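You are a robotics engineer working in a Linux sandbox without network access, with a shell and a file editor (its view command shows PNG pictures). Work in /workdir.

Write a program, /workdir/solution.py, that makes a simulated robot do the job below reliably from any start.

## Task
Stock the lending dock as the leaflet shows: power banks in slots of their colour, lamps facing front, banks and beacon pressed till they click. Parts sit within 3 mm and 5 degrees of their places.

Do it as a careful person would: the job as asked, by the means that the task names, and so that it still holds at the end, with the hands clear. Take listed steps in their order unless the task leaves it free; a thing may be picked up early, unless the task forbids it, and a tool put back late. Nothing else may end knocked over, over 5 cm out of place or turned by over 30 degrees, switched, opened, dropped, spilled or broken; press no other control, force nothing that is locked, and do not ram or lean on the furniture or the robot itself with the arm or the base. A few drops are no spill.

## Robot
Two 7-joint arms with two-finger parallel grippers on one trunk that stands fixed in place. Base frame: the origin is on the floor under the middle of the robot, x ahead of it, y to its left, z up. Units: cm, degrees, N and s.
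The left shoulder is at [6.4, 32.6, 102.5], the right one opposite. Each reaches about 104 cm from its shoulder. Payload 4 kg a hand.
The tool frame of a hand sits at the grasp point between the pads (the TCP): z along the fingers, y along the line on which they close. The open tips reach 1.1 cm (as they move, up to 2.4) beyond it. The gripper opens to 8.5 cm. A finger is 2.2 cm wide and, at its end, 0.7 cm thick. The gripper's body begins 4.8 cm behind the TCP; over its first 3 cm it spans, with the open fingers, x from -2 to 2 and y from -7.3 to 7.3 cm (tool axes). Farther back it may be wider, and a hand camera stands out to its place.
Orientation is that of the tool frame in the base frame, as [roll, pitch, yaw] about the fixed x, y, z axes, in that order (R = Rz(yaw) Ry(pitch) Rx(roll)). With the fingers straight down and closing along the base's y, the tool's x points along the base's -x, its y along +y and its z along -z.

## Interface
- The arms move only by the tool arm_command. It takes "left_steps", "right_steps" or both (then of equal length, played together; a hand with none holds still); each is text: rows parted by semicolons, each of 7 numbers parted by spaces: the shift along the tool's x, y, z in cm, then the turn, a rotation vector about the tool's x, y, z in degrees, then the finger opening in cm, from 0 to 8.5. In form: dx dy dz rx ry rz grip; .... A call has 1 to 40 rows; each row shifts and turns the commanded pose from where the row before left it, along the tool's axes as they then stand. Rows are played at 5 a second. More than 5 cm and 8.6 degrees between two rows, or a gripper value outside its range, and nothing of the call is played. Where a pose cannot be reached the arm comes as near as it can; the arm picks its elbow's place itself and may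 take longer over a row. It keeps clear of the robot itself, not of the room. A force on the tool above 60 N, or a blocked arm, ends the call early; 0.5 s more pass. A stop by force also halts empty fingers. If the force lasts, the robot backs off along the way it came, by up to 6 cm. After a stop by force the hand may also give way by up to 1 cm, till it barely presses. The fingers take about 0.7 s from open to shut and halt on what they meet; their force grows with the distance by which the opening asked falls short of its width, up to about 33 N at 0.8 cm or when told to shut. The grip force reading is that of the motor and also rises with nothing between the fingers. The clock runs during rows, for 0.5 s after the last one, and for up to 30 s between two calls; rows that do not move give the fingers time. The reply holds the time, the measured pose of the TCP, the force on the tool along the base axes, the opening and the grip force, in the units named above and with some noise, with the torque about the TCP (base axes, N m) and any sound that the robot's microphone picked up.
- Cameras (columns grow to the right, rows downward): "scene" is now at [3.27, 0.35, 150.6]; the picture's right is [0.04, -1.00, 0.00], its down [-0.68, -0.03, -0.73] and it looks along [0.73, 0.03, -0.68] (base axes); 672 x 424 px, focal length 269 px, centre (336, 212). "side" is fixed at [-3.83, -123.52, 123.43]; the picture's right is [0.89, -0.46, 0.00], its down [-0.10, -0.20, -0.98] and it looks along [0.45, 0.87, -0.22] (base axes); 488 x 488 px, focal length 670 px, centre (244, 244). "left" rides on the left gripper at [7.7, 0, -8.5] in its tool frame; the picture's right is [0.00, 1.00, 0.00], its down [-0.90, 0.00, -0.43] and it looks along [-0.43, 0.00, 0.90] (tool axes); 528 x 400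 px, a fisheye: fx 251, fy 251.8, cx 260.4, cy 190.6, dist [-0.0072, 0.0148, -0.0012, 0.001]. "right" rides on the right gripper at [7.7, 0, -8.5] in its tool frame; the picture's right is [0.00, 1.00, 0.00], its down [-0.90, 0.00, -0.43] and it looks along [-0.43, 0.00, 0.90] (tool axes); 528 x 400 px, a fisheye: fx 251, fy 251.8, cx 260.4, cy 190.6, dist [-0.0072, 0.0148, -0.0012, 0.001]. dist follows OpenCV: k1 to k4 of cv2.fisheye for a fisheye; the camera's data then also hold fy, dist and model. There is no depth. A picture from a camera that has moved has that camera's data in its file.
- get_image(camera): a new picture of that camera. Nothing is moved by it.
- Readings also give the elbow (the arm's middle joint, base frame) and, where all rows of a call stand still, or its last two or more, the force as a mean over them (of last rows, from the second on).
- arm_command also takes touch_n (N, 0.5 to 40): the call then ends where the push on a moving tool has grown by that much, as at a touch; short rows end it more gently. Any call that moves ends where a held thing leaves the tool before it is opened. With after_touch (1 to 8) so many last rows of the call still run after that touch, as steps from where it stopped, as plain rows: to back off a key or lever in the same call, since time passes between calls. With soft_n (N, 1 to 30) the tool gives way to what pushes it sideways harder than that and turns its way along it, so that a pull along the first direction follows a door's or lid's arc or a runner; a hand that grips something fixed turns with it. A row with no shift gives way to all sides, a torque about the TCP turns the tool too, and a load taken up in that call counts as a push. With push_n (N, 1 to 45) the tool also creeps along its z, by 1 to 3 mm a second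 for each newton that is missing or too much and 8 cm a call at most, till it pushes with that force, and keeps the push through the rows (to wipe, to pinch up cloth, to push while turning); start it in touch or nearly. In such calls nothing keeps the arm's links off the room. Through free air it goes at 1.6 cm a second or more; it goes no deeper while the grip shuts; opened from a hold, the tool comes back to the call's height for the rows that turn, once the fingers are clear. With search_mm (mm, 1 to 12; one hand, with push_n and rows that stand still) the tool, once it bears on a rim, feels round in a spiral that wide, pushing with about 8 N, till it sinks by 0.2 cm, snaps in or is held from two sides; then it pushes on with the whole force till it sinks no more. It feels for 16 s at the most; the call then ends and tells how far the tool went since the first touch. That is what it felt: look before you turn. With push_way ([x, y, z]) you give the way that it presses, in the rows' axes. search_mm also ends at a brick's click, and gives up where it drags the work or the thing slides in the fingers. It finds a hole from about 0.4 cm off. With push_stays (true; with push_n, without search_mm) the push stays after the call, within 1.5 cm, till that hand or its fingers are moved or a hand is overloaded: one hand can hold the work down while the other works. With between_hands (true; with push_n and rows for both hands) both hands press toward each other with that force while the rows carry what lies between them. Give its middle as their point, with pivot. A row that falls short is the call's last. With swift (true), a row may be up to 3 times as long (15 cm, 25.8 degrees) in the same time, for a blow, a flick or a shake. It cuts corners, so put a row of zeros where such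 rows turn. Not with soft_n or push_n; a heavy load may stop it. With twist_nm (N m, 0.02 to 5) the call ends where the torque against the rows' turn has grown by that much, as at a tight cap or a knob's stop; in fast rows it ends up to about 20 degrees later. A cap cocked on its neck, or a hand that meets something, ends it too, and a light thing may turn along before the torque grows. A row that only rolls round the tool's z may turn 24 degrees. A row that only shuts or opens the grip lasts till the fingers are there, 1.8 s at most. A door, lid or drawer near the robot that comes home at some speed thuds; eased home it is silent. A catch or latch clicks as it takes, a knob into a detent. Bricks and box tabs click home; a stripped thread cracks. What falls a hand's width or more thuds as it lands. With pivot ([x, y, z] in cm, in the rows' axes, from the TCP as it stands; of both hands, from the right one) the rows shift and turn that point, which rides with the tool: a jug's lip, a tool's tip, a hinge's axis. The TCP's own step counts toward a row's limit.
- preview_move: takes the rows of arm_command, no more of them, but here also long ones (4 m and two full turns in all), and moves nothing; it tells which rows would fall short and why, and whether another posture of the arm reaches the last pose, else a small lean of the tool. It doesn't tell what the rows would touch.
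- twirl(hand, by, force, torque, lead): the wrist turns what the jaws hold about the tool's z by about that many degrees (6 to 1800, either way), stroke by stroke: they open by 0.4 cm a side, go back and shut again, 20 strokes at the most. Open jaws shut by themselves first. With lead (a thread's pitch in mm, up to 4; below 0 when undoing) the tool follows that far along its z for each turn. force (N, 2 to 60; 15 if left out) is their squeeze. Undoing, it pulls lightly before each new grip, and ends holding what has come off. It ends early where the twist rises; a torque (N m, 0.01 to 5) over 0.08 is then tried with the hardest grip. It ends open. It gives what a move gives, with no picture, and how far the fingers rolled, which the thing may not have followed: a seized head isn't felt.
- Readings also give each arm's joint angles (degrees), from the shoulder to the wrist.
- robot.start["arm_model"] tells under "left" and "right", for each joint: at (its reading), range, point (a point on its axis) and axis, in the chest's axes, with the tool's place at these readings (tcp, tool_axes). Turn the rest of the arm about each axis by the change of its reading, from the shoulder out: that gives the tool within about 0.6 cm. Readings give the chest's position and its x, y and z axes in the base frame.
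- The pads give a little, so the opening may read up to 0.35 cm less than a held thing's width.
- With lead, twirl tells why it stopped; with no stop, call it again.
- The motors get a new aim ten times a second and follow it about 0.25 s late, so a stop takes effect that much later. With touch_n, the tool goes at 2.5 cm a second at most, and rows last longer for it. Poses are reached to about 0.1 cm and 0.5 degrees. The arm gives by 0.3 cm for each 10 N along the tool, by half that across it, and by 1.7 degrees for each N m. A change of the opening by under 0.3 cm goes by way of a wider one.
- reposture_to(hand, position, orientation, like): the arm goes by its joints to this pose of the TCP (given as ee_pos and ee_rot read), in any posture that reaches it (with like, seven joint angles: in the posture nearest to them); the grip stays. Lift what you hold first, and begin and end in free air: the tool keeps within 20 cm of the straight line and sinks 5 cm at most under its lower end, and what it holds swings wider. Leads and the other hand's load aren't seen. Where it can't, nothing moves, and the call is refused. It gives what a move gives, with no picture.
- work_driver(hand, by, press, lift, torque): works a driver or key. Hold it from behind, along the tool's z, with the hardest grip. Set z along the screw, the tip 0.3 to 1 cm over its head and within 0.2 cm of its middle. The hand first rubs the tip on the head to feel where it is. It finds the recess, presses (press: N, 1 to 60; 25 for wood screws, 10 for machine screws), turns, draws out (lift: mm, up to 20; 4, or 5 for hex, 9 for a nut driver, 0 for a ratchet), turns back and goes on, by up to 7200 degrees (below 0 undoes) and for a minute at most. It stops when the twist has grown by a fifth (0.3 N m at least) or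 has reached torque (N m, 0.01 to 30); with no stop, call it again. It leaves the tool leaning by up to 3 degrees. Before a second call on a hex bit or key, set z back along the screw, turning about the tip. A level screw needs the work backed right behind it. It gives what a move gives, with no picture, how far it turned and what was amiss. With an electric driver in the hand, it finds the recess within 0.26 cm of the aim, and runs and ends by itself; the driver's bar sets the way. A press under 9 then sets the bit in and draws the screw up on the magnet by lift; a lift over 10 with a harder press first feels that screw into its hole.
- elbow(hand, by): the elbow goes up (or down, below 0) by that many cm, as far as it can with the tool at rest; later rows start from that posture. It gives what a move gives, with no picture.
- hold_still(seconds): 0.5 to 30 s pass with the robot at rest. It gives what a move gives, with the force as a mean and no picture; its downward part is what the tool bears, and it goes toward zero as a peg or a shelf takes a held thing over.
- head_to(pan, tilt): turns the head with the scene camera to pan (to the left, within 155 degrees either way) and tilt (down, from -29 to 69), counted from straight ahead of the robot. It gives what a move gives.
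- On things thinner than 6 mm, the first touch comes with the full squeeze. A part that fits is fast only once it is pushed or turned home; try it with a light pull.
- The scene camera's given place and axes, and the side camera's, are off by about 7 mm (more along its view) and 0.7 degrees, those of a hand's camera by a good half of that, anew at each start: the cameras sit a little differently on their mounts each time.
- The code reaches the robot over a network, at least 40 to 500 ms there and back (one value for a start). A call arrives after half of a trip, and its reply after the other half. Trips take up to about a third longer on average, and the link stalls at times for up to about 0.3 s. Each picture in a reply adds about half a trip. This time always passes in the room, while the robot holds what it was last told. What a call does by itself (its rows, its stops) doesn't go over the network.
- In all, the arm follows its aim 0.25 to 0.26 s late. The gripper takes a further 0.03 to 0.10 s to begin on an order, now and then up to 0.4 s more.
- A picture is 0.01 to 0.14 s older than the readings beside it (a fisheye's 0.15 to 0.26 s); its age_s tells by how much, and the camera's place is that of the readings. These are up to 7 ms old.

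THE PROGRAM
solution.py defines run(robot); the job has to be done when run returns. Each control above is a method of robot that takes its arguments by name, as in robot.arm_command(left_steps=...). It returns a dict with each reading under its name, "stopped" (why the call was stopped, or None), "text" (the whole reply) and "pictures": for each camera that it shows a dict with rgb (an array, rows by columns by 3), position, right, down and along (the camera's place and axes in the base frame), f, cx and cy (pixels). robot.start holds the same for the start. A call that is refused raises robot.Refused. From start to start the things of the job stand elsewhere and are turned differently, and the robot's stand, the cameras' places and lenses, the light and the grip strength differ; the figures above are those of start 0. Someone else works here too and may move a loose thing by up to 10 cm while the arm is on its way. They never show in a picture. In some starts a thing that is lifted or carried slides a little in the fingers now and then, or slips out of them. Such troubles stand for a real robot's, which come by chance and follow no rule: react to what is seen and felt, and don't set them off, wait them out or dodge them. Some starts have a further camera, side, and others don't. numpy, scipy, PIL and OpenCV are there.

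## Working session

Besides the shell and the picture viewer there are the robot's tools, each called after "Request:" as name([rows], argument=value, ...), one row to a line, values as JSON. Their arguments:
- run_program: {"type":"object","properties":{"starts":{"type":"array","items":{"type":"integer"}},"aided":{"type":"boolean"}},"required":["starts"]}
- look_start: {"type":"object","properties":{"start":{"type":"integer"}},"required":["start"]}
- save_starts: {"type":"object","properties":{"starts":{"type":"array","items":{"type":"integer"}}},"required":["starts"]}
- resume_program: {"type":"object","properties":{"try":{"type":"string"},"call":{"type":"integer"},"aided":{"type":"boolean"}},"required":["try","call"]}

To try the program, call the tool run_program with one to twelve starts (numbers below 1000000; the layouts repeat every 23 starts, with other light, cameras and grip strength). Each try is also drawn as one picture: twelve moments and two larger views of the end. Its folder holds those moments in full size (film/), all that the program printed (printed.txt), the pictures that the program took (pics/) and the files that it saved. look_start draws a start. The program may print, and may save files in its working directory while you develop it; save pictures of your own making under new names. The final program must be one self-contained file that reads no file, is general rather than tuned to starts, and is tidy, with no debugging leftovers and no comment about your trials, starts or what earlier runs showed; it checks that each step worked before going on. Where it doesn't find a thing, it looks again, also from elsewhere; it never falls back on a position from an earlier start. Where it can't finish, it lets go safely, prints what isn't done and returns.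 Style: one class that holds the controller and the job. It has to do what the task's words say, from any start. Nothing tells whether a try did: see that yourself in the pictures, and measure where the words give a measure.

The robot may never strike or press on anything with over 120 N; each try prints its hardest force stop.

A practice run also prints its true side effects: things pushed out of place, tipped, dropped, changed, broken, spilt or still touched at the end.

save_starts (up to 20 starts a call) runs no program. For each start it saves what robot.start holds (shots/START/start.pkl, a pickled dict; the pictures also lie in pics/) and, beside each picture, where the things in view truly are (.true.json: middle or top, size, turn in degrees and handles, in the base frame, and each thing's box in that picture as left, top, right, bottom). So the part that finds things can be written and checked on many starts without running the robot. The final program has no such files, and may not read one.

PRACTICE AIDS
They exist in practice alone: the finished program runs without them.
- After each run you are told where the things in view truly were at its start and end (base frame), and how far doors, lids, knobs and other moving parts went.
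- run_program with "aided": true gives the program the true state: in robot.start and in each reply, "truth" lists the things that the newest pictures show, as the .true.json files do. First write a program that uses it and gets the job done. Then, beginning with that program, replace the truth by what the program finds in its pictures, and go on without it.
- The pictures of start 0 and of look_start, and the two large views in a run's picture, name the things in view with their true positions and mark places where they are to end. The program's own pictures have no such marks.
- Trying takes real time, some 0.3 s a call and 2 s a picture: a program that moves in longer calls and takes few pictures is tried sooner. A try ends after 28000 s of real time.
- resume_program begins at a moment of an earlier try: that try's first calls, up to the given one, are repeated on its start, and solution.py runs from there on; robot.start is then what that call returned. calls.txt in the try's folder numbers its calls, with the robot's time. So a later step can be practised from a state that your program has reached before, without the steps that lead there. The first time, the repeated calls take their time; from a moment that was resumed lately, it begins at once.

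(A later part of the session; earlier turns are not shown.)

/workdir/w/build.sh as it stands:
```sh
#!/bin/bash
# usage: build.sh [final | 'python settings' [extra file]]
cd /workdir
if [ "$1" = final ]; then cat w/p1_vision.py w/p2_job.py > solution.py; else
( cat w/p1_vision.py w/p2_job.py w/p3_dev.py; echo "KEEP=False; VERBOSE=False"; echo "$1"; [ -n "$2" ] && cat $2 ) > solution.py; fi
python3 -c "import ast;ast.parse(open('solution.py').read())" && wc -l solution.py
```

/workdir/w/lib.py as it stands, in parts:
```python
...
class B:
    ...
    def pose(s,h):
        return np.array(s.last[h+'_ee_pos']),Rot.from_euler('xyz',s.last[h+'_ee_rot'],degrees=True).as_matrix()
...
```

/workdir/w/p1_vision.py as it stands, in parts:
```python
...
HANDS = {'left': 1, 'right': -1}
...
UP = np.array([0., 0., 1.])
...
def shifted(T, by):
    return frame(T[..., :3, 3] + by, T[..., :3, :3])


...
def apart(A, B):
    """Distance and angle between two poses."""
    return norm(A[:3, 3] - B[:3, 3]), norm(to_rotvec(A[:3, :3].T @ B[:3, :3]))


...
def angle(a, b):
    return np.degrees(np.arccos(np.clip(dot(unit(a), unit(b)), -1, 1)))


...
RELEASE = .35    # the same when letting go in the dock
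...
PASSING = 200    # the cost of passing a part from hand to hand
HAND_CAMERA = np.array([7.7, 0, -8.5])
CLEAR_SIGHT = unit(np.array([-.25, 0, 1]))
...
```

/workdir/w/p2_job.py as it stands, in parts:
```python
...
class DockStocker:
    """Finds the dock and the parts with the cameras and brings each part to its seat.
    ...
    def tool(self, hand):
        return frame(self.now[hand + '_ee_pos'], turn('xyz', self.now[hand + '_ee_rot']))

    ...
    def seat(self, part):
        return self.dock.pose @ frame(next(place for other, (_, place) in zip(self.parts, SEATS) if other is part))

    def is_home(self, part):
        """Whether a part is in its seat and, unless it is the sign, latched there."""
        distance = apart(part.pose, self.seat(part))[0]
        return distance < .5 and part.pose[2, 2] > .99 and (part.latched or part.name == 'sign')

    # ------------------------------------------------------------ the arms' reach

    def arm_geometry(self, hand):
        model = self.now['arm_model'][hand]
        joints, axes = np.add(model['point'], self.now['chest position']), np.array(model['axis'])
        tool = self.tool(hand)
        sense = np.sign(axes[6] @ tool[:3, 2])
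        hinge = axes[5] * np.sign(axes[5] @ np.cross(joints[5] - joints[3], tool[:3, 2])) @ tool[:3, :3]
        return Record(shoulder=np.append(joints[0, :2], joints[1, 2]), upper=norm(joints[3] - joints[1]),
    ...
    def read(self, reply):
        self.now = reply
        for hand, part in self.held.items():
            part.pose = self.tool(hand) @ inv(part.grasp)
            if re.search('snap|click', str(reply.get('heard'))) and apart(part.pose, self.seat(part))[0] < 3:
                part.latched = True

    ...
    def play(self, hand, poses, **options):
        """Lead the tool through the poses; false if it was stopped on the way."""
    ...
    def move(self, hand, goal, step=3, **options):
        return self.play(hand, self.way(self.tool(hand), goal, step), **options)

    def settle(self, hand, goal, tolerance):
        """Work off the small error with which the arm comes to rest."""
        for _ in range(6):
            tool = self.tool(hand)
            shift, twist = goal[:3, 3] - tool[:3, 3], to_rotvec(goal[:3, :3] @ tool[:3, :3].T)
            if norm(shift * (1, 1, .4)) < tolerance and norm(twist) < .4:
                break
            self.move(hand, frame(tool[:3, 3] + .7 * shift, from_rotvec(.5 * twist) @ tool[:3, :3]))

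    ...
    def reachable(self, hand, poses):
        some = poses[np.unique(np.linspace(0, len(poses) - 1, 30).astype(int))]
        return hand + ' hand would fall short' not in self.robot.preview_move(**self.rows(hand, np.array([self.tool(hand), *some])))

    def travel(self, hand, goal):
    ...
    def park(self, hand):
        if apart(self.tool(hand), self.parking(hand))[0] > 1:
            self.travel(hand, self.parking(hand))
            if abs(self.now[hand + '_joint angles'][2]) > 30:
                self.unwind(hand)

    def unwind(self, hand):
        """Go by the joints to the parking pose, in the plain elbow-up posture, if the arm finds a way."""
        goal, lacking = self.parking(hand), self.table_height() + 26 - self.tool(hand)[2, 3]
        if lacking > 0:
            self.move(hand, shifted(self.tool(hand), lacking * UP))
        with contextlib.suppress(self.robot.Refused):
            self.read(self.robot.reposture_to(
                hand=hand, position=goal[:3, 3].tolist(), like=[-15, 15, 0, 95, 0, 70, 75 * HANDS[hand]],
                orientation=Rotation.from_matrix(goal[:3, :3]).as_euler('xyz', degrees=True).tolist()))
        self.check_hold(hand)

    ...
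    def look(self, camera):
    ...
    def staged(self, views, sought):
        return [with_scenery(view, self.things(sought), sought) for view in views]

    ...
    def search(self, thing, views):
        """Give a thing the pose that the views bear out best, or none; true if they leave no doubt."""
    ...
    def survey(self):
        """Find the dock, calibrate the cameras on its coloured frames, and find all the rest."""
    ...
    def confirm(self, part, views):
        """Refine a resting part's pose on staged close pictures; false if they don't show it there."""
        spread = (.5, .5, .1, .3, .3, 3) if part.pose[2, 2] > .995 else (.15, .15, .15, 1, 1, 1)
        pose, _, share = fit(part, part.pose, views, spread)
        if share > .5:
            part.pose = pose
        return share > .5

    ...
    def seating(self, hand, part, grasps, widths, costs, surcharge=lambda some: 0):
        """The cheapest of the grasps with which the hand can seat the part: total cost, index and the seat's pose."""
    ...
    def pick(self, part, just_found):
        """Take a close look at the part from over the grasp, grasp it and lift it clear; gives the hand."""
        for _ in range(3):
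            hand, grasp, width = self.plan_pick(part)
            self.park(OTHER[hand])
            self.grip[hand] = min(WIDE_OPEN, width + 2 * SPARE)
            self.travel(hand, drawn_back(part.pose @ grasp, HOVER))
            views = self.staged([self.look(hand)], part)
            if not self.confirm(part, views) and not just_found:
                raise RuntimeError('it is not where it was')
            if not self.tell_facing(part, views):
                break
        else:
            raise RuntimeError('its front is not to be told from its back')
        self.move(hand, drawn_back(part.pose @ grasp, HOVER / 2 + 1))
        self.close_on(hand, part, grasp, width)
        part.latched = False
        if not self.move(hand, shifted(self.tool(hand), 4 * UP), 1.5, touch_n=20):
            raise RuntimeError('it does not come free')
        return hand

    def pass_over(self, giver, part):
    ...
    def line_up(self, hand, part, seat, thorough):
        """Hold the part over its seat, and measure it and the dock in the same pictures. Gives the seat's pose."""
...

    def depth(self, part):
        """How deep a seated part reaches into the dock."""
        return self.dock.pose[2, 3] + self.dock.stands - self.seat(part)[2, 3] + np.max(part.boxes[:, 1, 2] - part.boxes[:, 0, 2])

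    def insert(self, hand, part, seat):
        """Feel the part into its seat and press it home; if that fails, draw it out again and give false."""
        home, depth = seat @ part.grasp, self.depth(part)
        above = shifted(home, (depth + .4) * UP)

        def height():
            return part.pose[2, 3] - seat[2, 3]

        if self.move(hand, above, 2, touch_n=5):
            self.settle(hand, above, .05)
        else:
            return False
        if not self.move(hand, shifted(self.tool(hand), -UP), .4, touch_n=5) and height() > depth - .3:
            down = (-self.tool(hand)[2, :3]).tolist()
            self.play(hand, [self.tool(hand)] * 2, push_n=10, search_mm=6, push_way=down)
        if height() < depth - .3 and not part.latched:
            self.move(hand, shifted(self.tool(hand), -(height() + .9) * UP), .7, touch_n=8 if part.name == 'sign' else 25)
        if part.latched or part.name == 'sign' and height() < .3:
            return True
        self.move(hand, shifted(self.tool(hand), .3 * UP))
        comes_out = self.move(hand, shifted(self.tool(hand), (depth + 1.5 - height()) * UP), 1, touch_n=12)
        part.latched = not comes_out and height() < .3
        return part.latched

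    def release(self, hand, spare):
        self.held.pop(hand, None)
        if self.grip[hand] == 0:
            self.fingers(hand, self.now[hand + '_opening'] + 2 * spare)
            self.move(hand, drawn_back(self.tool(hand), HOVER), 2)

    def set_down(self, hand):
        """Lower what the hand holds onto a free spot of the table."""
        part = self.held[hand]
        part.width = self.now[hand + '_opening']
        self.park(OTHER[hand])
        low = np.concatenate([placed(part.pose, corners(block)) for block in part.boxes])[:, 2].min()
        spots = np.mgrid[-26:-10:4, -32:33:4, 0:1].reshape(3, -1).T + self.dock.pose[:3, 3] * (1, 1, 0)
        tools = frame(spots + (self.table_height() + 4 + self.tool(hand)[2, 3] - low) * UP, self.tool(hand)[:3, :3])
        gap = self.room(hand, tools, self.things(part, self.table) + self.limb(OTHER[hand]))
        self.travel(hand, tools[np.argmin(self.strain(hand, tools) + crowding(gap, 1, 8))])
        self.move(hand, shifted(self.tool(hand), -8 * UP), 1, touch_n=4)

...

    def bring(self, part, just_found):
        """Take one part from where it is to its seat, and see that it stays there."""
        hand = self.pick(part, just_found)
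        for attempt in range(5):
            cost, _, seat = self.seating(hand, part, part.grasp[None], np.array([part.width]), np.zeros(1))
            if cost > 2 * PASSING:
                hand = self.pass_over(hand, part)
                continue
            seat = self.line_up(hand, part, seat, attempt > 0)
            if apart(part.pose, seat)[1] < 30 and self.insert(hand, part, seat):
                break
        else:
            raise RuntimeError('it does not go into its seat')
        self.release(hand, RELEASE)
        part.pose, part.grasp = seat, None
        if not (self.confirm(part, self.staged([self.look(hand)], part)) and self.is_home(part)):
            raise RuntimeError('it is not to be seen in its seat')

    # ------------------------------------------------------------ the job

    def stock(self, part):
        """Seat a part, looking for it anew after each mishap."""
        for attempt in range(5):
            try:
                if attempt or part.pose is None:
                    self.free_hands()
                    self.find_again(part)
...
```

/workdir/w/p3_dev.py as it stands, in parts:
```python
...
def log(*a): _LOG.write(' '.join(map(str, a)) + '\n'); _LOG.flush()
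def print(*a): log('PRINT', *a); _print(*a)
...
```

Request:
run_program(starts=[102,103,107,108,109,111,114,116,118,119], aided=true)

```text
start 102: the program ran to its end; ended at 449 s after 247 calls; force stops 0; side effects: none; picture: runs/016_start102/film.png
truly, at the start (base frame, cm): dock sign middle [59.6, 25.1, 80.3], turned -99.0 degrees; red power bank middle [64.4, -25.8, 80.2], turned -69.0 degrees; teal power bank middle [53.8, 26.0, 80.2], turned -99.0 degrees; yellow power bank middle [42.5, 27.8, 80.2], turned 81.0 degrees; yellow power bank middle [69.6, -23.8, 80.2], turned -69.0 degrees; red power bank middle [48.1, 26.9, 80.2], turned -99.0 degrees; teal power bank middle [59.1, -27.9, 80.2], turned 111.0 degrees; ready beacon middle [53.5, -30.1, 78.5], turned -69.0 degrees; returns rack middle [50.9, 26.5, 75.6], turned -99.0 degrees; returns rack middle [61.7, -26.9, 75.6], turned -69.0 degrees; lending dock middle [55.5, 0.0, 77.5], turned -90.0 degrees; leaflet middle [87.4, -10.1, 87.3], turned -87.0 degrees
truly, at the end (base frame, cm): dock sign middle [61.5, 2.0, 84.2], turned -90.0 degrees; red power bank middle [55.7, 0.0, 80.8], turned -90.0 degrees; teal power bank middle [50.3, 0.0, 80.8], turned -90.0 degrees; yellow power bank middle [55.7, 8.0, 80.8], turned -90.0 degrees; yellow power bank middle [50.3, -8.0, 80.8], turned -90.0 degrees; red power bank middle [50.3, 8.0, 80.8], turned -90.0 degrees; teal power bank middle [55.7, -8.0, 80.8], turned -90.0 degrees; ready beacon middle [61.3, -9.5, 82.3], turned -91.0 degrees; returns rack middle [50.9, 26.5, 75.6], turned -99.0 degrees; returns rack middle [61.7, -26.9, 75.6], turned -69.0 degrees
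The dock is stocked.

start 103: the program ran to its end; ended at 465 s after 258 calls; force stops 0; side effects: none; picture: runs/016_start103/film.png
truly, at the start (base frame, cm): dock sign middle [65.3, 14.5, 80.3], turned -90.0 degrees; red power bank middle [60.6, -33.3, 80.2], turned -92.0 degrees; teal power bank middle [59.4, 14.5, 80.2], turned -90.0 degrees; yellow power bank middle [48.0, 14.6, 80.2], turned 90.0 degrees; yellow power bank middle [66.1, -33.5, 80.2], turned -92.0 degrees; red power bank middle [53.7, 14.6, 80.2], turned -90.0 degrees; teal power bank middle [54.9, -33.1, 80.2], turned 88.0 degrees; ready beacon middle [48.9, -32.8, 78.5], turned -92.0 degrees; returns rack middle [57.7, -33.2, 75.6], turned -92.0 degrees; returns rack middle [56.5, 14.5, 75.6], turned -90.0 degrees; lending dock middle [55.5, -10.0, 77.5], turned -90.0 degrees
truly, at the end (base frame, cm): dock sign middle [61.5, -8.1, 84.2], turned -90.0 degrees; red power bank middle [55.7, -10.0, 80.8], turned -90.0 degrees; teal power bank middle [50.3, -10.0, 80.8], turned -90.0 degrees; yellow power bank middle [55.7, -2.0, 80.8], turned -90.0 degrees; yellow power bank middle [50.3, -18.0, 80.8], turned -90.0 degrees; red power bank middle [50.3, -2.0, 80.8], turned -90.0 degrees; teal power bank middle [55.7, -18.0, 80.8], turned -90.0 degrees; ready beacon middle [61.3, -19.5, 82.3], turned -98.0 degrees; returns rack middle [57.7, -33.2, 75.6], turned -92.0 degrees; returns rack middle [56.5, 14.5, 75.6], turned -90.0 degrees; lending dock middle [55.5, -10.0, 77.5], turned -90.0 degrees
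The dock is stocked.

start 107: the program ran to its end; ended at 499 s after 266 calls; force stops 0; side effects: none; picture: runs/016_start107/film.png
truly, at the start (base frame, cm): dock sign middle [67.1, 13.1, 80.3], turned -105.0 degrees; red power bank middle [63.0, -32.0, 80.2], turned -97.0 degrees; teal power bank middle [61.4, 14.6, 80.2], turned -105.0 degrees; yellow power bank middle [50.4, 17.5, 80.2], turned 75.0 degrees; yellow power bank middle [68.6, -32.7, 80.2], turned -97.0 degrees; red power bank middle [55.9, 16.1, 80.2], turned -105.0 degrees; teal power bank middle [57.4, -31.4, 80.2], turned 83.0 degrees; ready beacon middle [51.4, -30.7, 78.5], turned -97.0 degrees; returns rack middle [60.1, -31.7, 75.6], turned -97.0 degrees; lending dock middle [60.5, -10.0, 77.5], turned -90.0 degrees; returns rack middle [58.6, 15.4, 75.6], turned -105.0 degrees
truly, at the end (base frame, cm): dock sign middle [66.5, -8.0, 84.2], turned -90.0 degrees; red power bank middle [60.7, -10.0, 80.8], turned -90.0 degrees; teal power bank middle [55.3, -10.0, 80.8], turned -90.0 degrees; yellow power bank middle [60.7, -2.0, 80.8], turned -90.0 degrees; yellow power bank middle [55.3, -18.0, 80.8], turned -90.0 degrees; red power bank middle [55.3, -2.0, 80.8], turned -90.0 degrees; teal power bank middle [60.7, -18.0, 80.8], turned -90.0 degrees; ready beacon middle [66.3, -19.5, 82.3], turned -91.0 degrees; returns rack middle [60.1, -31.7, 75.6], turned -97.0 degrees; returns rack middle [58.6, 15.4, 75.6], turned -105.0 degrees
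The dock is stocked.

start 108: the program ran to its end; ended at 511 s after 273 calls; force stops 0; side effects: none; picture: runs/016_start108/film.png
truly, at the start (base frame, cm): dock sign middle [73.6, 22.1, 80.3], turned -93.0 degrees; red power bank middle [66.8, -28.5, 80.2], turned -61.0 degrees; teal power bank middle [67.7, 22.4, 80.2], turned -93.0 degrees; yellow power bank middle [56.3, 23.1, 80.2], turned 87.0 degrees; yellow power bank middle [71.8, -25.8, 80.2], turned -61.0 degrees; red power bank middle [62.0, 22.8, 80.2], turned -93.0 degrees; teal power bank middle [61.8, -31.2, 80.2], turned 119.0 degrees; ready beacon middle [56.6, -34.1, 78.5], turned -61.0 degrees; lending dock middle [60.5, -5.0, 77.5], turned -90.0 degrees; returns rack middle [64.8, 22.6, 75.6], turned -93.0 degrees; returns rack middle [64.3, -29.9, 75.6], turned -61.0 degrees
truly, at the end (base frame, cm): dock sign middle [66.5, -3.1, 84.2], turned -90.0 degrees; red power bank middle [60.7, -5.0, 80.8], turned -90.0 degrees; teal power bank middle [55.3, -5.0, 80.8], turned -90.0 degrees; yellow power bank middle [60.7, 3.0, 80.8], turned -89.0 degrees; yellow power bank middle [55.3, -13.0, 80.8], turned -90.0 degrees; red power bank middle [55.3, 3.0, 80.8], turned -90.0 degrees; teal power bank middle [60.7, -13.0, 80.8], turned -90.0 degrees; ready beacon middle [66.3, -14.5, 82.3], turned -90.0 degrees; returns rack middle [64.3, -29.9, 75.6], turned -61.0 degrees; returns rack middle [64.8, 22.6, 75.6], turned -93.0 degrees
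teal: it is not in the fingers
The dock is stocked.

start 109: the program ran to its end; ended at 567 s after 286 calls; force stops 0; side effects: none; picture: runs/016_start109/film.png
truly, at the start (base frame, cm): dock sign middle [60.0, 34.2, 80.3], turned -88.0 degrees; red power bank middle [71.2, -16.7, 80.2], turned -96.0 degrees; teal power bank middle [54.1, 34.0, 80.2], turned -88.0 degrees; yellow power bank middle [42.7, 33.6, 80.2], turned 92.0 degrees; yellow power bank middle [76.8, -17.3, 80.2], turned -96.0 degrees; red power bank middle [48.4, 33.8, 80.2], turned -88.0 degrees; teal power bank middle [65.6, -16.1, 80.2], turned 84.0 degrees; ready beacon middle [59.6, -15.5, 78.5], turned -96.0 degrees; returns rack middle [51.2, 33.9, 75.6], turned -88.0 degrees; lending dock middle [60.5, 10.0, 77.5], turned -90.0 degrees; returns rack middle [68.4, -16.4, 75.6], turned -96.0 degrees
truly, at the end (base frame, cm): dock sign middle [66.5, 11.9, 84.2], turned -90.0 degrees; red power bank middle [60.7, 10.0, 80.8], turned -90.0 degrees; teal power bank middle [55.3, 10.0, 80.8], turned -90.0 degrees; yellow power bank middle [60.7, 18.0, 80.8], turned -90.0 degrees; yellow power bank middle [55.3, 2.0, 80.8], turned -90.0 degrees; red power bank middle [55.3, 18.0, 80.8], turned -90.0 degrees; teal power bank middle [60.7, 2.0, 80.8], turned -90.0 degrees; ready beacon middle [66.3, 0.5, 82.3], turned -90.0 degrees; returns rack middle [51.2, 33.9, 75.6], turned -88.0 degrees
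The dock is stocked.

start 111: the program ran to its end; ended at 475 s after 242 calls; force stops 0; side effects: none; picture: runs/016_start111/film.png
truly, at the start (base frame, cm): dock sign middle [77.0, 30.9, 80.3], turned -106.0 degrees; red power bank middle [63.6, -18.8, 80.2], turned -81.0 degrees; teal power bank middle [71.3, 32.5, 80.2], turned -106.0 degrees; yellow power bank middle [60.4, 35.6, 80.2], turned 74.0 degrees; yellow power bank middle [69.1, -17.9, 80.2], turned -81.0 degrees; red power bank middle [65.8, 34.0, 80.2], turned -106.0 degrees; teal power bank middle [57.9, -19.7, 80.2], turned 99.0 degrees; ready beacon middle [52.0, -20.6, 78.5], turned -81.0 degrees; returns rack middle [60.7, -19.2, 75.6], turned -81.0 degrees; lending dock middle [60.5, 5.0, 77.5], turned -90.0 degrees
truly, at the end (base frame, cm): dock sign middle [66.5, 6.9, 84.2], turned -90.0 degrees; red power bank middle [60.7, 5.0, 80.8], turned -90.0 degrees; teal power bank middle [55.3, 5.0, 80.8], turned -89.0 degrees; yellow power bank middle [60.7, 13.0, 80.8], turned -90.0 degrees; yellow power bank middle [55.3, -3.0, 80.8], turned -90.0 degrees; red power bank middle [55.3, 13.0, 80.8], turned -89.0 degrees; teal power bank middle [60.7, -3.0, 80.8], turned -90.0 degrees; ready beacon middle [66.3, -4.5, 82.3], turned -89.0 degrees; returns rack middle [68.5, 33.3, 75.6], turned -106.0 degrees; returns rack middle [60.7, -19.2, 75.6], turned -81.0 degrees
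The dock is stocked.

start 114: the program ran to its end; ended at 532 s after 247 calls; force stops 0; side effects: none; picture: runs/016_start114/film.png
truly, at the start (base frame, cm): dock sign middle [70.7, 35.6, 80.3], turned -63.0 degrees; red power bank middle [56.6, -25.4, 80.2], turned -127.0 degrees; teal power bank middle [65.5, 33.0, 80.2], turned -63.0 degrees; yellow power bank middle [55.3, 27.9, 80.2], turned 117.0 degrees; yellow power bank middle [61.1, -28.8, 80.2], turned -127.0 degrees; red power bank middle [60.4, 30.4, 80.2], turned -63.0 degrees; teal power bank middle [52.1, -22.0, 80.2], turned 53.0 degrees; ready beacon middle [47.4, -18.3, 78.5], turned -127.0 degrees; returns rack middle [54.3, -23.7, 75.6], turned -127.0 degrees; lending dock middle [55.5, 5.0, 77.5], turned -90.0 degrees; returns rack middle [62.9, 31.7, 75.6], turned -63.0 degrees
truly, at the end (base frame, cm): dock sign middle [61.5, 6.9, 84.2], turned -90.0 degrees; red power bank middle [55.7, 5.0, 80.8], turned -90.0 degrees; teal power bank middle [50.3, 5.0, 80.8], turned -90.0 degrees; yellow power bank middle [55.7, 13.0, 80.8], turned -90.0 degrees; yellow power bank middle [50.3, -3.0, 80.8], turned -90.0 degrees; red power bank middle [50.3, 13.0, 80.8], turned -90.0 degrees; teal power bank middle [55.7, -3.0, 80.8], turned -90.0 degrees; ready beacon middle [61.3, -4.5, 82.3], turned -90.0 degrees; returns rack middle [54.3, -23.7, 75.6], turned -127.0 degrees; returns rack middle [62.9, 31.7, 75.6], turned -63.0 degrees
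The dock is stocked.

start 116: the program ran to its end; ended at 485 s after 247 calls; force stops 0; side effects: none; picture: runs/016_start116/film.png
truly, at the start (base frame, cm): dock sign middle [64.6, 16.1, 80.3], turned -108.0 degrees; red power bank middle [57.7, -36.4, 80.2], turned -96.0 degrees; teal power bank middle [59.0, 17.9, 80.2], turned -108.0 degrees; yellow power bank middle [48.1, 21.4, 80.2], turned 72.0 degrees; yellow power bank middle [63.3, -37.0, 80.2], turned -96.0 degrees; red power bank middle [53.6, 19.7, 80.2], turned -108.0 degrees; teal power bank middle [52.0, -35.8, 80.2], turned 84.0 degrees; ready beacon middle [46.1, -35.2, 78.5], turned -96.0 degrees; returns rack middle [54.8, -36.1, 75.6], turned -96.0 degrees; returns rack middle [56.2, 18.8, 75.6], turned -108.0 degrees; lending dock middle [60.5, -10.0, 77.5], turned -90.0 degrees
truly, at the end (base frame, cm): dock sign middle [66.5, -8.0, 84.2], turned -90.0 degrees; red power bank middle [60.7, -10.0, 80.8], turned -90.0 degrees; teal power bank middle [55.3, -10.0, 80.8], turned -90.0 degrees; yellow power bank middle [60.7, -2.0, 80.8], turned -90.0 degrees; yellow power bank middle [55.3, -18.0, 80.8], turned -91.0 degrees; red power bank middle [55.3, -2.0, 80.8], turned -90.0 degrees; teal power bank middle [60.7, -18.0, 80.8], turned -90.0 degrees; ready beacon middle [66.3, -19.5, 82.3], turned -90.0 degrees; returns rack middle [54.8, -36.1, 75.6], turned -96.0 degrees; returns rack middle [56.2, 18.8, 75.6], turned -108.0 degrees
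The dock is stocked.

start 118: the program ran to its end; ended at 461 s after 241 calls; force stops 0; side effects: none; picture: runs/016_start118/film.png
truly, at the start (base frame, cm): dock sign middle [71.2, 26.3, 80.3], turned -98.0 degrees; red power bank middle [59.5, -23.9, 80.2], turned -106.0 degrees; teal power bank middle [65.3, 27.1, 80.2], turned -98.0 degrees; yellow power bank middle [54.1, 28.6, 80.2], turned 82.0 degrees; yellow power bank middle [64.8, -25.5, 80.2], turned -106.0 degrees; red power bank middle [59.7, 27.8, 80.2], turned -98.0 degrees; teal power bank middle [54.0, -22.3, 80.2], turned 74.0 degrees; ready beacon middle [48.3, -20.6, 78.5], turned -106.0 degrees; returns rack middle [56.7, -23.1, 75.6], turned -106.0 degrees; returns rack middle [62.5, 27.5, 75.6], turned -98.0 degrees; lending dock middle [60.5, 0.0, 77.5], turned -90.0 degrees
truly, at the end (base frame, cm): dock sign middle [66.5, 1.9, 84.2], turned -90.0 degrees; red power bank middle [60.7, 0.0, 80.8], turned -90.0 degrees; teal power bank middle [55.3, 0.0, 80.8], turned -90.0 degrees; yellow power bank middle [60.7, 8.0, 80.8], turned -90.0 degrees; yellow power bank middle [55.3, -8.0, 80.8], turned -90.0 degrees; red power bank middle [55.3, 8.0, 80.8], turned -90.0 degrees; teal power bank middle [60.7, -8.0, 80.8], turned -90.0 degrees; ready beacon middle [66.3, -9.5, 82.3], turned -91.0 degrees; returns rack middle [56.7, -23.1, 75.6], turned -106.0 degrees; returns rack middle [62.5, 27.5, 75.6], turned -98.0 degrees
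The dock is stocked.

start 119: the program ran to its end; ended at 531 s after 285 calls; force stops 0; side effects: none; picture: runs/016_start119/film.png
truly, at the start (base frame, cm): dock sign middle [65.4, 36.2, 80.3], turned -112.0 degrees; red power bank middle [62.7, -15.2, 80.2], turned -89.0 degrees; teal power bank middle [59.9, 38.4, 80.2], turned -112.0 degrees; yellow power bank middle [49.4, 42.7, 80.2], turned 68.0 degrees; yellow power bank middle [68.3, -15.1, 80.2], turned -89.0 degrees; red power bank middle [54.7, 40.6, 80.2], turned -112.0 degrees; teal power bank middle [57.0, -15.3, 80.2], turned 91.0 degrees; ready beacon middle [51.0, -15.3, 78.5], turned -89.0 degrees; returns rack middle [59.8, -15.2, 75.6], turned -89.0 degrees; returns rack middle [57.3, 39.5, 75.6], turned -112.0 degrees; lending dock middle [55.5, 10.0, 77.5], turned -90.0 degrees; leaflet middle [88.2, 6.4, 87.3], turned -75.0 degrees
truly, at the end (base frame, cm): dock sign middle [61.5, 11.9, 84.2], turned -90.0 degrees; red power bank middle [55.7, 10.0, 80.8], turned -90.0 degrees; teal power bank middle [50.3, 10.0, 80.8], turned -90.0 degrees; yellow power bank middle [55.7, 18.0, 80.8], turned -90.0 degrees; yellow power bank middle [50.3, 2.0, 80.8], turned -90.0 degrees; red power bank middle [50.3, 18.0, 80.8], turned -90.0 degrees; teal power bank middle [55.7, 2.0, 80.8], turned -90.0 degrees; ready beacon middle [61.3, 0.5, 82.3], turned -91.0 degrees; returns rack middle [57.3, 39.5, 75.6], turned -112.0 degrees; returns rack middle [59.8, -15.2, 75.6], turned -89.0 degrees; lending dock middle [55.5, 10.0, 77.5], turned -90.0 degrees
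red: it is not in the fingers
The dock is stocked.
```

```bash
cd /workdir; python3 w/brief.py 016_ | grep -v "dock is stocked\|END\|unwind" | cut -c1-175; grep -n "beacon\|rack" runs/016_start103/log.txt | cut -c1-170; grep -A8 "plan_pick.*beacon" runs/016_start103/log.txt | cut -c1-200 | tail -7
```

```text
== 016_start102
[12]  119.5 confirm(0.0s) teal True 0.59 [ 6. 2. -2. -2.] err [-0.16 -0.05 -0.07] yaw 0.6 tilt 0.0/0
[28]  ! 179 337.3 left ['the left tool went since the first touch: [-0.01, -0.03, -0.07]', 'heard: snap', 'stopped in row 2 (left hand): it sank and bears again, or is held fr
[33]  ! 210 387.4 right ['the right tool went since the first touch: [0.0, -0.05, -0.08]', 'heard: snap', 'stopped in row 2 (right hand): it sank and bears again, or is held f
[38]  421.0 measure_hold(1.1s) 2 views slid 0.32 share 0.62 G [ 0.05 -0.34 3.87] [ 2. 2. -2. -2.] err [-0.01 0.04 -0.09] yaw 0.2 tilt 0.3/0
[39]  PREVIEW left hand would fall short: row 23, 24, 25, 26, 27, 28, 29, 30 (row 23: joint 6, 7 at its end (1 is at the shoulder); short by 0.8 cm and 3.0 degrees; another po
== 016_start103
[1]  16.3 search(0.7s) dock [55.46 -9.25 77.5 0. 0. -0.75] [ 2. 2. -2. -2.] err [-0.04 0.75 0. ] yaw -0.8 tilt 0.0/0 [0.64/0]
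[28]  340.6 measure_hold(0.2s) 1 views slid 0.76 share 0.87 G [-0.04 -0.01 4.78] [21. 3. -2. -3.] err [-0.06 0.01 -0.06] yaw 0.2 tilt 0.4/1
[35]  ! 221 404.6 right ['the right tool went since the first touch: [-0.08, -0.08, -1.25]', 'heard: snap', 'stopped in row 2 (right hand): it sank and bears again, or is held
[40]  440.1 measure_hold(0.3s) 2 views slid 0.31 share 0.83 G [0.06 2.31 3.66] [ 2. 2. -2. -2.] err [-0.07 -0.04 -0. ] yaw 0.2 tilt 0.2/0
== 016_start107
[19]  ! 118 238.0 left ['the left tool went since the first touch: [-0.06, 0.06, -0.07]', 'heard: snap', 'stopped in row 2 (left hand): it sank and bears again, or is held fro
[22]  270.5 insert(0.0s) False click False off [0.05 0.06 7.16] F [-0.5, -0.5, -0.5]
[25]  ! 153 300.3 right ['the right tool went since the first touch: [-0.08, 0.06, -5.38]', 'heard: snap', 'stopped in row 2 (right hand): it sank and bears again, or is held 
== 016_start108
[12]  120.0 confirm(0.0s) teal True 0.59 [11. 3. -2. -2.] err [-0.02 -0.02 -0.17] yaw -0.5 tilt 0.0/0
[12]  ! 58 129.8 right ['stopped in row 5 (right hand): the held thing left the tool; the commanded pose is now the'] [61.75, -31.13, 88.09] [0.8, 0.5, 0.0] 0.0
[12] PRINT teal: it is not in the fingers
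[13]  137.8 search(0.3s) teal [ 62.4 -31.31 79.96 0. -0. 28.56] [ 2. 2. -2. -2.] err [ 0.4 -0.11 -0.24] yaw -179.4 tilt 0.0/0 [0.92/0.99]
[17]  175.3 confirm(0.0s) teal True 0.57 [12. 6. -2. -2.] err [ 0.01 -0.03 -0.17] yaw 0.4 tilt 0.0/0
[44]  495.2 confirm(0.1s) sign True 0.58 [ 2. 2. -2. -2.] err [ 0.03 0.05 -0.02] yaw 0.3 tilt 0.0/0
== 016_start109
[12]  121.8 confirm(0.0s) teal True 0.59 [ 4. -4. -2. -2.] err [-0.07 -0.1 -0.13] yaw 0.1 tilt 0.0/0
[16]  179.3 measure_hold(0.1s) 1 views slid 0.59 share 0.87 G [0.01 0.06 4.61] [20. 6. -2. -2.] err [-0.05 -0.07 -0.01] yaw -0.2 tilt 1.0/1
[21]  241.2 measure_hold(0.7s) 1 views slid 0.49 share 0.68 G [-0.04 0.02 4.51] [48. 19. -4. -2.] err [ 0.17 -0. -0.06] yaw 0.1 tilt 0.2/0
[23]  ! 122 265.5 left ['the left tool went since the first touch: [-0.05, 0.09, -5.38]', 'heard: snap', 'stopped in row 2 (left hand): it sank and bears again, or is held fro
[26]  305.4 measure_hold(0.1s) 1 views slid 0.35 share 0.82 G [0.02 0.03 4.38] [21. 12. -2. -3.] err [-0. -0.02 -0.02] yaw 0.1 tilt 0.4/0
[31]  365.3 measure_hold(0.5s) 1 views slid 0.36 share 0.62 G [-0.01 0.08 4.37] [23. 4. -2. -3.] err [-0.07 -0.07 -0.03] yaw 0.1 tilt 0.2/0
[34]  392.2 confirm(0.0s) teal True 0.59 [31. -1. -4. -4.] err [-0.01 -0.09 0.01] yaw 0.2 tilt 0.0/0
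[41]  ! 249 483.6 right ['the right tool went since the first touch: [0.02, 0.03, -0.07]', 'heard: snap', 'stopped in row 2 (right hand): it sank and bears again, or is held f
[46]  537.0 measure_hold(1.4s) 2 views slid 1.20 share 0.72 G [-0.05 -0.16 5.11] [ 2. 2. -2. -2.] err [ 0.01 0.04 -0.11] yaw -0.2 tilt 0.9/1
== 016_start111
[12]  123.5 confirm(0.0s) teal True 0.55 [ 9. 2. -2. -2.] err [ 0. -0. -0.11] yaw -0.4 tilt 0.0/0
[16]  ! 90 193.5 right ['the right tool went since the first touch: [-0.04, -0.07, -5.37]', 'heard: snap', 'stopped in row 2 (right hand): it sank and bears again, or is held 
[33]  ! 201 394.7 right ['the right tool went since the first touch: [-0.03, 0.0, -0.08]', 'heard: snap', 'stopped in row 2 (right hand): it sank and bears again, or is held f
== 016_start114
[38]  495.3 measure_hold(1.4s) 2 views slid 0.35 share 0.61 G [ 0.05 -0.34 3.87] [ 2. 2. -2. -2.] err [-0.06 -0.01 -0.1 ] yaw 0.1 tilt 0.2/0
== 016_start116
[28]  ! 178 353.6 left ['the left tool went since the first touch: [-0.08, 0.05, -0.07]', 'heard: snap', 'stopped in row 2 (left hand): it sank and bears again, or is held fro
[38]  ! 238 464.4 left ['the left tool went since the first touch: [-0.17, 0.21, -1.72]', 'stopped in row 2 (left hand): it sank and bears again, or is held from two sides; th
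== 016_start118
[13]  ! 67 154.3 right ['the right tool went since the first touch: [-0.15, 0.02, -5.38]', 'heard: snap', 'stopped in row 2 (right hand): it sank and bears again, or is held f
[33]  ! 205 387.5 right ['the right tool went since the first touch: [-0.04, -0.03, -0.08]', 'heard: snap', 'stopped in row 2 (right hand): it sank and bears again, or is held
== 016_start119
[1]  26.2 search(0.5s) dock [56.12 9.95 77.5 0. 0. 0.32] [ 2. 2. -2. -2.] err [ 0.62 -0.05 0. ] yaw 0.3 tilt 0.0/0 [0.69/0]
[12]  129.7 confirm(0.0s) teal True 0.59 [ 4. -3. -2. -2.] err [-0.07 0.01 -0.15] yaw -0.9 tilt 0.0/0
[15]  ! 78 183.4 right ['stopped in row 3 (right hand): the held thing left the tool; the commanded pose is now the'] [55.73, 9.95, 92.86] [-0.3, -0.1, -0.1] 0.0
[15] PRINT red: it is not in the fingers
[16]  190.6 search(0.6s) red [ 55.81 10.23 85.66 69.31 10.92 -165.37] [ 3. 3. -2. -2.] err [0.11 0.23 4.76] yaw -177.0 tilt 46.0/0 [0.23/0.72 0.77/0.76]
[24]  281.1 measure_hold(0.5s) 1 views slid 0.57 share 0.69 G [ 0.07 -0.09 4.58] [43. 17. -4. -2.] err [ 0.13 0.09 -0.07] yaw -0.4 tilt 0.4/0
[45]  507.5 measure_hold(1.4s) 2 views slid 0.23 share 0.55 G [0.02 0.21 3.98] [ 2. 2. -2. -2.] err [ 0.01 0.11 -0.01] yaw 0.3 tilt 0.0/0
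15:  86.0 search(3.3s) rack [ 57.84 -33.16  75.62   0.     0.    -1.2 ] [ 2.  2. -2. -2.]  [0.4/0 0.52/0.97]
16:  86.0 search(2.8s) rack [56.62 14.75 75.62  0.    0.   -0.61] [ 2.  2. -2. -2.]  [0.46/0.97]
23:  86.0 search(2.8s) beacon [ 48.83 -32.8   78.44   0.    -0.    -1.2 ] [ 2.  2. -2. -2.] err [-0.07 -0.   -0.06] yaw 0.8 tilt 0.0/0 [0.82/0.91]
25:  86.0 search(2.8s) rack [56.29 14.65 75.62  0.    0.   -0.36] [ 2.  2. -2. -2.]  [0.86/0.96]
92: 358.1 plan_pick(0.7s) beacon right at [0.   0.   1.76] z [-0.  0. -1.] cam [ 1.  0. -0.] w 2.5
95: 370.7 confirm(0.0s) beacon True 0.9 [ 2.  2. -2. -2.] err [-0.19 -0.01 -0.04] yaw 0.7 tilt 0.0/0
105: 407.4 confirm(0.0s) beacon True 0.97 [ 2.  2. -2. -2.] err [-0.15  0.02  0.04] yaw 8.1 tilt 0.0/0
   pic 32 call 199 right
 370.7 confirm(0.0s) beacon True 0.9 [ 2.  2. -2. -2.] err [-0.19 -0.01 -0.04] yaw 0.7 tilt 0.0/0
   pic 33 call 207 right
   pic 34 call 211 left
   pic 35 call 213 right
 393.6 measure_hold(1.1s) 2 views slid 0.09 share 0.78 G [0.07 0.01 1.71] [ 2.  2. -2. -2.] err [-0.19 -0.05  0.13] yaw 7.4 tilt 0.4/0
 393.6 line_up(1.9s) dock [55.35 -9.94 77.56  0.    0.    0.1 ]
```

```bash
cd /workdir; sed -n '/pic 21 /,/pic 26 /p' runs/016_start107/log.txt | cut -c1-260; sed -n '/pic 15 /,/pic 21 /p' runs/016_start119/log.txt | cut -c1-220; cat > w/al.py <<'E'
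# lateral misalignment at insertion vs. need for search
import sys,re,glob,numpy as np,pickle
rows=[]
for run in sys.argv[1:]:
  for d in sorted(glob.glob(f'/workdir/runs/{run}*')):
    e=None; s=False; name=''
    for l in open(d+'/log.txt'):
        if 'plan_pick' in l: name=l.split()[2]; hand=l.split()[3]
        m=re.search(r'measure_hold.*err \[([^\]]*)\] yaw (\S+) tilt ([\d.]+)',l)
        if m: e=np.array(m[1].split(),float); yaw=float(m[2]); s=False
        m=re.search(r'line_up.*dock \[([^\]]*)\]',l)
        if m:
            D=np.array(m[1].split(),float); de=D[:3]-(np.round((D[0]-.5)/5)*5+.5,np.round(D[1]/5)*5,77.5)
        if 'first touch' in l: s=True
        if ' insert(' in l and e is not None: rows.append((name,hand,s,*(de-e),yaw))
for kind in ('bank','beacon','sign'):
  for s in (False,True):
    a=np.array([r[3:] for r in rows if r[2]==s and (r[0]==kind or kind=='bank' and r[0] not in('beacon','sign'))])
    if len(a): print(kind,'search' if s else 'direct',len(a),'mean',a.mean(0).round(3),'sd',a.std(0).round(3))
print([ (r[0][0],r[1][0],round(r[3],2),round(r[4],2)) for r in rows if r[2]])
E
python3 w/al.py 016_ | sed 's/np.float64//g'; python3 w/al.py 012_ 015_start104 015_start105 | sed 's/np.float64//g'
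```

```text
   pic 21 call 126 right
 250.2 confirm(0.0s) yellow True 0.82 [17.  5. -2. -2.] err [-0.09  0.05  0.02] yaw 1.9 tilt 0.1/0
   pic 22 call 134 right
 265.1 measure_hold(0.1s) 1 views slid 0.13 share 0.88 G [-0.06  0.02  4.14] [23.  5. -2. -3.] err [-0.04 -0.04 -0.05] yaw 1.8 tilt 0.1/0
 265.1 line_up(0.4s) dock [ 60.52 -10.01  77.47  -0.    -0.    -0.04]
 270.5 insert(0.0s) False click False off [0.05 0.06 7.16] F [-0.5, -0.5, -0.5]
   pic 23 call 142 right
   pic 24 call 147 left
   pic 25 call 149 right
 289.1 measure_hold(0.9s) 2 views slid 0.03 share 0.84 G [-0.09  0.03  4.15] [34.  4. -4. -4.] err [-0.02 -0.06 -0.05] yaw 1.2 tilt 0.1/0
 289.1 line_up(1.8s) dock [ 60.52 -10.01  77.46  -0.    -0.     0.01]
   ! 152 293.8 right ['stopped in row 4 (right hand): the force on the tool changed by as much as was asked; the '] [55.19, -17.99, 90.34] [0.6, 0.4, 0.9] 6.07
   ! 153 300.3 right ['the right tool went since the first touch: [-0.08, 0.06, -5.38]', 'heard: snap', 'stopped in row 2 (right hand): it sank and bears again, or is held from two sides; the com'] [55.17, -18.02, 84.95] [-0.1, 0.6, 0.9] 6.07
 300.3 insert(0.0s) True click True off [-0.   -0.01  0.04] F [-0.1, 0.6, 0.9]
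   pic 26 call 156 right
   pic 15 call 71 right
 167.9 confirm(0.0s) red True 0.93 [19.  4. -2. -2.] err [-0.04 -0.02 -0.12] yaw -0.5 tilt 0.0/0
   ! 78 183.4 right ['stopped in row 3 (right hand): the held thing left the tool; the commanded pose is now the'] [55.73, 9.95, 92.86] [-0.3, -0.1, -0.1] 0.0
PRINT red: it is not in the fingers
   pic 16 call 83 scene
 190.6 search(0.6s) red [  55.81   10.23   85.66   69.31   10.92 -165.37] [ 3.  3. -2. -2.] err [0.11 0.23 4.76] yaw -177.0 tilt 46.0/0 [0.23/0.72 0.77/0.76]
   pic 17 call 87 left
   pic 18 call 92 left
   pic 19 call 96 left
 219.8 search(3.1s) red [55.78 10.08 80.86 -0.   -0.   -0.37] [15.  7. -2. -2.] err [ 0.08  0.08 -0.04] yaw -0.4 tilt 0.0/0 [0.37/0.77 0.22/0.34]
 219.8 search(2.5s) red [55.78 10.08 80.86 -0.   -0.   -0.37] [15.  7. -2. -2.] err [ 0.08  0.08 -0.04] yaw -0.4 tilt 0.0/0 [0.37/0.77 0.22/0.34]
 219.8 plan_pick(0.3s) red left at [0.   0.   6.27] z [-0.  0. -1.] cam [ 1.  0. -0.] w 6.0
   pic 20 call 101 left
 231.6 confirm(0.0s) red True 0.91 [15.  7. -2. -2.] err [-0.01  0.   -0.08] yaw -0.3 tilt 0.0/0
   pic 21 call 109 left
bank direct 54 mean [ 0.019 -0.002  0.055  0.046] sd [0.062 0.041 0.047 0.379]
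bank search 7 mean [ 0.05   0.019  0.021 -0.043] sd [0.055 0.051 0.017 0.563]
beacon direct 5 mean [0.004 0.038 0.05  0.2  ] sd [0.073 0.05  0.083 0.363]
beacon search 5 mean [0.04  0.014 0.03  1.84 ] sd [0.036 0.053 0.066 2.863]
sign direct 9 mean [ 0.008 -0.087  0.112 -0.044] sd [0.029 0.082 0.081 0.263]
sign search 1 mean [-0.04 -0.14  0.18  0.1 ] sd [0. 0. 0. 0.]
[('r', 'l', (0.02), (0.01)), ('b', 'r', (-0.01), (0.03)), ('b', 'r', (0.04), (0.11)), ('y', 'l', (0.03), (-0.08)), ('y', 'r', (0.04), (0.05)), ('y', 'l', (0.08), (-0.0)), ('b', 'r', (0.02), (-0.02)), ('r', 'r', (-0.01), (0.06)), ('b', 'r', (0.1), (-0.04)), ('r', 'l', (0.02), (0.0)), ('s', 'l', (-0.04), (-0.14)), ('t', 'r', (0.17), (0.09)), ('b', 'r', (0.05), (-0.01))]
bank direct 33 mean [ 0.014 -0.002  0.055 -0.052] sd [0.067 0.041 0.048 0.287]
bank search 3 mean [ 0.057  0.023  0.037 -0.267] sd [0.042 0.041 0.037 0.492]
beacon direct 4 mean [-0.03   0.015  0.033  0.525] sd [0.065 0.011 0.053 0.444]
beacon search 2 mean [ 0.16   0.035 -0.165  0.45 ] sd [0.14  0.005 0.115 0.35 ]
sign direct 6 mean [ 0.022 -0.027  0.04   0.033] sd [0.027 0.074 0.046 0.229]
[('y', 'r', (0.1), (0.07)), ('y', 'l', (0.07), (0.03)), ('b', 'l', (0.3), (0.04)), ('r', 'l', (0.0), (-0.03)), ('b', 'r', (0.02), (0.03))]
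```

```bash
cd /workdir/w; python3 - <<'E'
def sub(path, a, b, n=1):
    s=open(path).read(); assert s.count(a)==n,(a,s.count(a)); open(path,'w').write(s.replace(a,b))
def between(path, a, b, new):
    s=open(path).read(); i=s.index(a); j=s.index(b,i); open(path,'w').write(s[:i]+new+s[j:])
J='p2_job.py'; P='p1_vision.py'
between(J,"    def is_home(","    # ------------------------------------------------------------ the arms' reach",'''    def height(self, part):
        """How far a part is above its seat."""
        return part.pose[2, 3] - self.seat(part)[2, 3]

    def depth(self, part):
        """How deep a seated part reaches into the dock."""
        bottom = self.seat(part)[2, 3] + np.min(part.boxes[:, 0, 2] - part.boxes[:, 1, 2])
        return self.dock.pose[2, 3] + self.dock.stands - bottom

    def is_in_seat(self, part):
        distance, turned = apart(part.pose, self.seat(part))
        return distance < .6 and (angle(part.pose[:3, 2], UP) if part.name == 'beacon' else turned) < 8

    def is_home(self, part):
        return self.is_in_seat(part) and (part.latched or part.name == 'sign')

''')
between(J,'''    def depth(self, part):
        """How deep a seated part reaches into the dock."""
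        return self.dock''',"    def release(",'''    def insert(self, hand, part, seat):
        """Feel the part into its slot and press it home; false if that fails."""
        above = shifted(seat @ part.grasp, (self.depth(part) + .4) * UP)
        if not self.move(hand, above, 2, touch_n=5):
            return False
        self.settle(hand, above, .05)
        self.move_up(hand, -1.2, .4, touch_n=5)
        if self.height(part) > self.depth(part) - .4:
            down = (-self.tool(hand)[2, :3]).tolist()
            self.play(hand, [self.tool(hand)] * 2, push_n=10, search_mm=6, push_way=down)
        return self.press_home(hand, part)

    def press_home(self, hand, part):
        """Press a part that is in its slot till it clicks. With no click, a light pull finds it fast or draws it out."""
        if self.height(part) < self.depth(part) - .4 and not part.latched:
            self.move_up(hand, -self.height(part) - .9, .7, touch_n=8 if part.name == 'sign' else 25)
        if part.latched or part.name == 'sign' and self.height(part) < .3:
            return True
        self.move_up(hand, .3)
        comes_out = self.move_up(hand, self.depth(part) + 1.5 - self.height(part), 1, touch_n=PULL)
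        part.latched = not comes_out and self.height(part) < .5
        return part.latched

''')
sub(J,'''    def settle(''','''    def move_up(self, hand, by, step=3, **options):
        return self.move(hand, shifted(self.tool(hand), by * UP), step, **options)

    def settle(''')
sub(J,"self.move(hand, shifted(self.tool(hand), lacking * UP))","self.move_up(hand, lacking)")
sub(J,"self.move(hand, shifted(self.tool(hand), -8 * UP), 1, touch_n=4)","self.move_up(hand, -8, 1, touch_n=4)")
sub(J,'''        """Take a close look at the part from over the grasp, grasp it and lift it clear; gives the hand."""
''','''        """Take a close look at the part from over the grasp, and grasp it; gives the hand."""
''')
sub(J,'''        part.latched = False
        if not self.move(hand, shifted(self.tool(hand), 4 * UP), 1.5, touch_n=20):
            raise RuntimeError('it does not come free')
        return hand
''','''        return hand
''')
between(J,"    def bring(","    # ------------------------------------------------------------ the job",'''    def carry(self, hand, part):
        """Lift a grasped part and put it into its seat; gives the hand that then holds it."""
        part.latched = False
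        if not self.move_up(hand, 4, 1.5, touch_n=20):
            self.release(hand, RELEASE)
            raise RuntimeError('it does not come free')
        for attempt in range(5):
            cost, _, seat = self.seating(hand, part, part.grasp[None], np.array([part.width]), np.zeros(1))
            if cost > 2 * PASSING:
                hand = self.pass_over(hand, part)
                continue
            seat = self.line_up(hand, part, seat, attempt > 0)
            if apart(part.pose, seat)[1] < 30 and self.insert(hand, part, seat):
                return hand
        raise RuntimeError('it does not go into its seat')

    def bring(self, part, just_found):
        """Take one part from where it is to its seat, and see that it stays there."""
        hand = self.pick(part, just_found)
        if not (self.is_in_seat(part) and self.press_home(hand, part)):
            hand = self.carry(hand, part)
        self.release(hand, RELEASE)
        part.pose, part.grasp = self.seat(part), None
        if not (self.confirm(part, self.staged([self.look(hand)], part)) and self.is_home(part)):
            raise RuntimeError('it is not to be seen in its seat')

''')
sub(P,"HAND_CAMERA =","PULL = 8         # a light pull, which a latched part withstands\nHAND_CAMERA =")
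E
cat > x_latch.py <<'E'

def _run(self):
    for hand in HANDS:
        self.unwind(hand); self.park(hand)
    self.survey()
    for part in (self.parts[1], self.parts[6]):
        hand = self.carry(self.pick(part, False), part)
        for pull in (5, 8, 12):
            self.move_up(hand, .3); f0 = self.now[hand + '_wrist_force'][2]; h0 = self.height(part)
            ok = self.move_up(hand, 3, 1, touch_n=pull)
            log('PULL', part.name, pull, ok, 'from', round(h0, 2), f0, 'to', round(self.height(part), 2), self.now[hand + '_wrist_force'], self.now.get('heard'))
            if ok or self.height(part) > .8: break
            self.move_up(hand, -self.height(part))
        part.latched = False
        log('PRESS AGAIN', self.press_home(hand, part), round(self.height(part), 2))
        self.release(hand, RELEASE); part.pose, part.grasp = self.seat(part), None
        part.latched = False
        self.bring(part, True); log('UNHEARD LATCH', part.latched); self.park(hand)
DockStocker.run = _run
E
./build.sh "KEEP=False; VERBOSE=False" w/x_latch.py
```

```text
1274 solution.py
```

Request:
run_program(starts=[0,5], aided=true)

```text
start 0: the program ran to its end; ended at 248 s after 140 calls; force stops 0; side effects: none; picture: runs/017_start0/film.png
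truly, at the start (base frame, cm): dock sign middle [72.3, 32.5, 80.3], turned -97.0 degrees; red power bank middle [72.2, -20.8, 80.2], turned -83.0 degrees; teal power bank middle [66.5, 33.2, 80.2], turned -97.0 degrees; yellow power bank middle [55.1, 34.6, 80.2], turned 83.0 degrees; yellow power bank middle [77.8, -20.1, 80.2], turned -83.0 degrees; red power bank middle [60.8, 33.9, 80.2], turned -97.0 degrees; teal power bank middle [66.5, -21.5, 80.2], turned 97.0 degrees; ready beacon middle [60.6, -22.2, 78.5], turned -83.0 degrees; returns rack middle [63.6, 33.6, 75.6], turned -97.0 degrees
truly, at the end (base frame, cm): dock sign middle [72.3, 32.5, 80.3], turned -97.0 degrees; red power bank middle [65.7, 5.0, 80.8], turned -90.0 degrees; teal power bank middle [66.5, 33.2, 80.2], turned -97.0 degrees; yellow power bank middle [55.1, 34.6, 80.2], turned 83.0 degrees; yellow power bank middle [77.8, -20.1, 80.2], turned -83.0 degrees; red power bank middle [60.8, 33.9, 80.2], turned -97.0 degrees; teal power bank middle [66.5, -21.5, 80.2], turned 97.0 degrees; ready beacon middle [71.3, -4.5, 82.3], turned -90.0 degrees; returns rack middle [63.6, 33.6, 75.6], turned -97.0 degrees; returns rack middle [69.3, -21.1, 75.6], turned -83.0 degrees

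start 5: the program ran to its end; ended at 259 s after 140 calls; force stops 0; side effects: none; picture: runs/017_start5/film.png
truly, at the start (base frame, cm): dock sign middle [63.2, 22.5, 80.3], turned -67.0 degrees; red power bank middle [60.8, -33.0, 80.2], turned -98.0 degrees; teal power bank middle [57.7, 20.2, 80.2], turned -67.0 degrees; yellow power bank middle [47.2, 15.8, 80.2], turned 113.0 degrees; yellow power bank middle [66.3, -33.8, 80.2], turned -98.0 degrees; red power bank middle [52.5, 18.0, 80.2], turned -67.0 degrees; teal power bank middle [55.1, -32.1, 80.2], turned 82.0 degrees; ready beacon middle [49.2, -31.3, 78.5], turned -98.0 degrees; returns rack middle [55.1, 19.1, 75.6], turned -67.0 degrees; returns rack middle [57.9, -32.5, 75.6], turned -98.0 degrees; lending dock middle [60.5, -10.0, 77.5], turned -90.0 degrees
truly, at the end (base frame, cm): dock sign middle [63.2, 22.5, 80.3], turned -67.0 degrees; red power bank middle [60.7, -10.0, 80.8], turned -90.0 degrees; teal power bank middle [57.7, 20.2, 80.2], turned -67.0 degrees; yellow power bank middle [47.2, 15.8, 80.2], turned 113.0 degrees; yellow power bank middle [66.3, -33.8, 80.2], turned -98.0 degrees; red power bank middle [52.5, 18.0, 80.2], turned -67.0 degrees; teal power bank middle [55.1, -32.1, 80.2], turned 82.0 degrees; ready beacon middle [66.3, -19.5, 82.3], turned -84.0 degrees; returns rack middle [57.9, -32.5, 75.6], turned -98.0 degrees; returns rack middle [55.1, 19.1, 75.6], turned -67.0 degrees
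```

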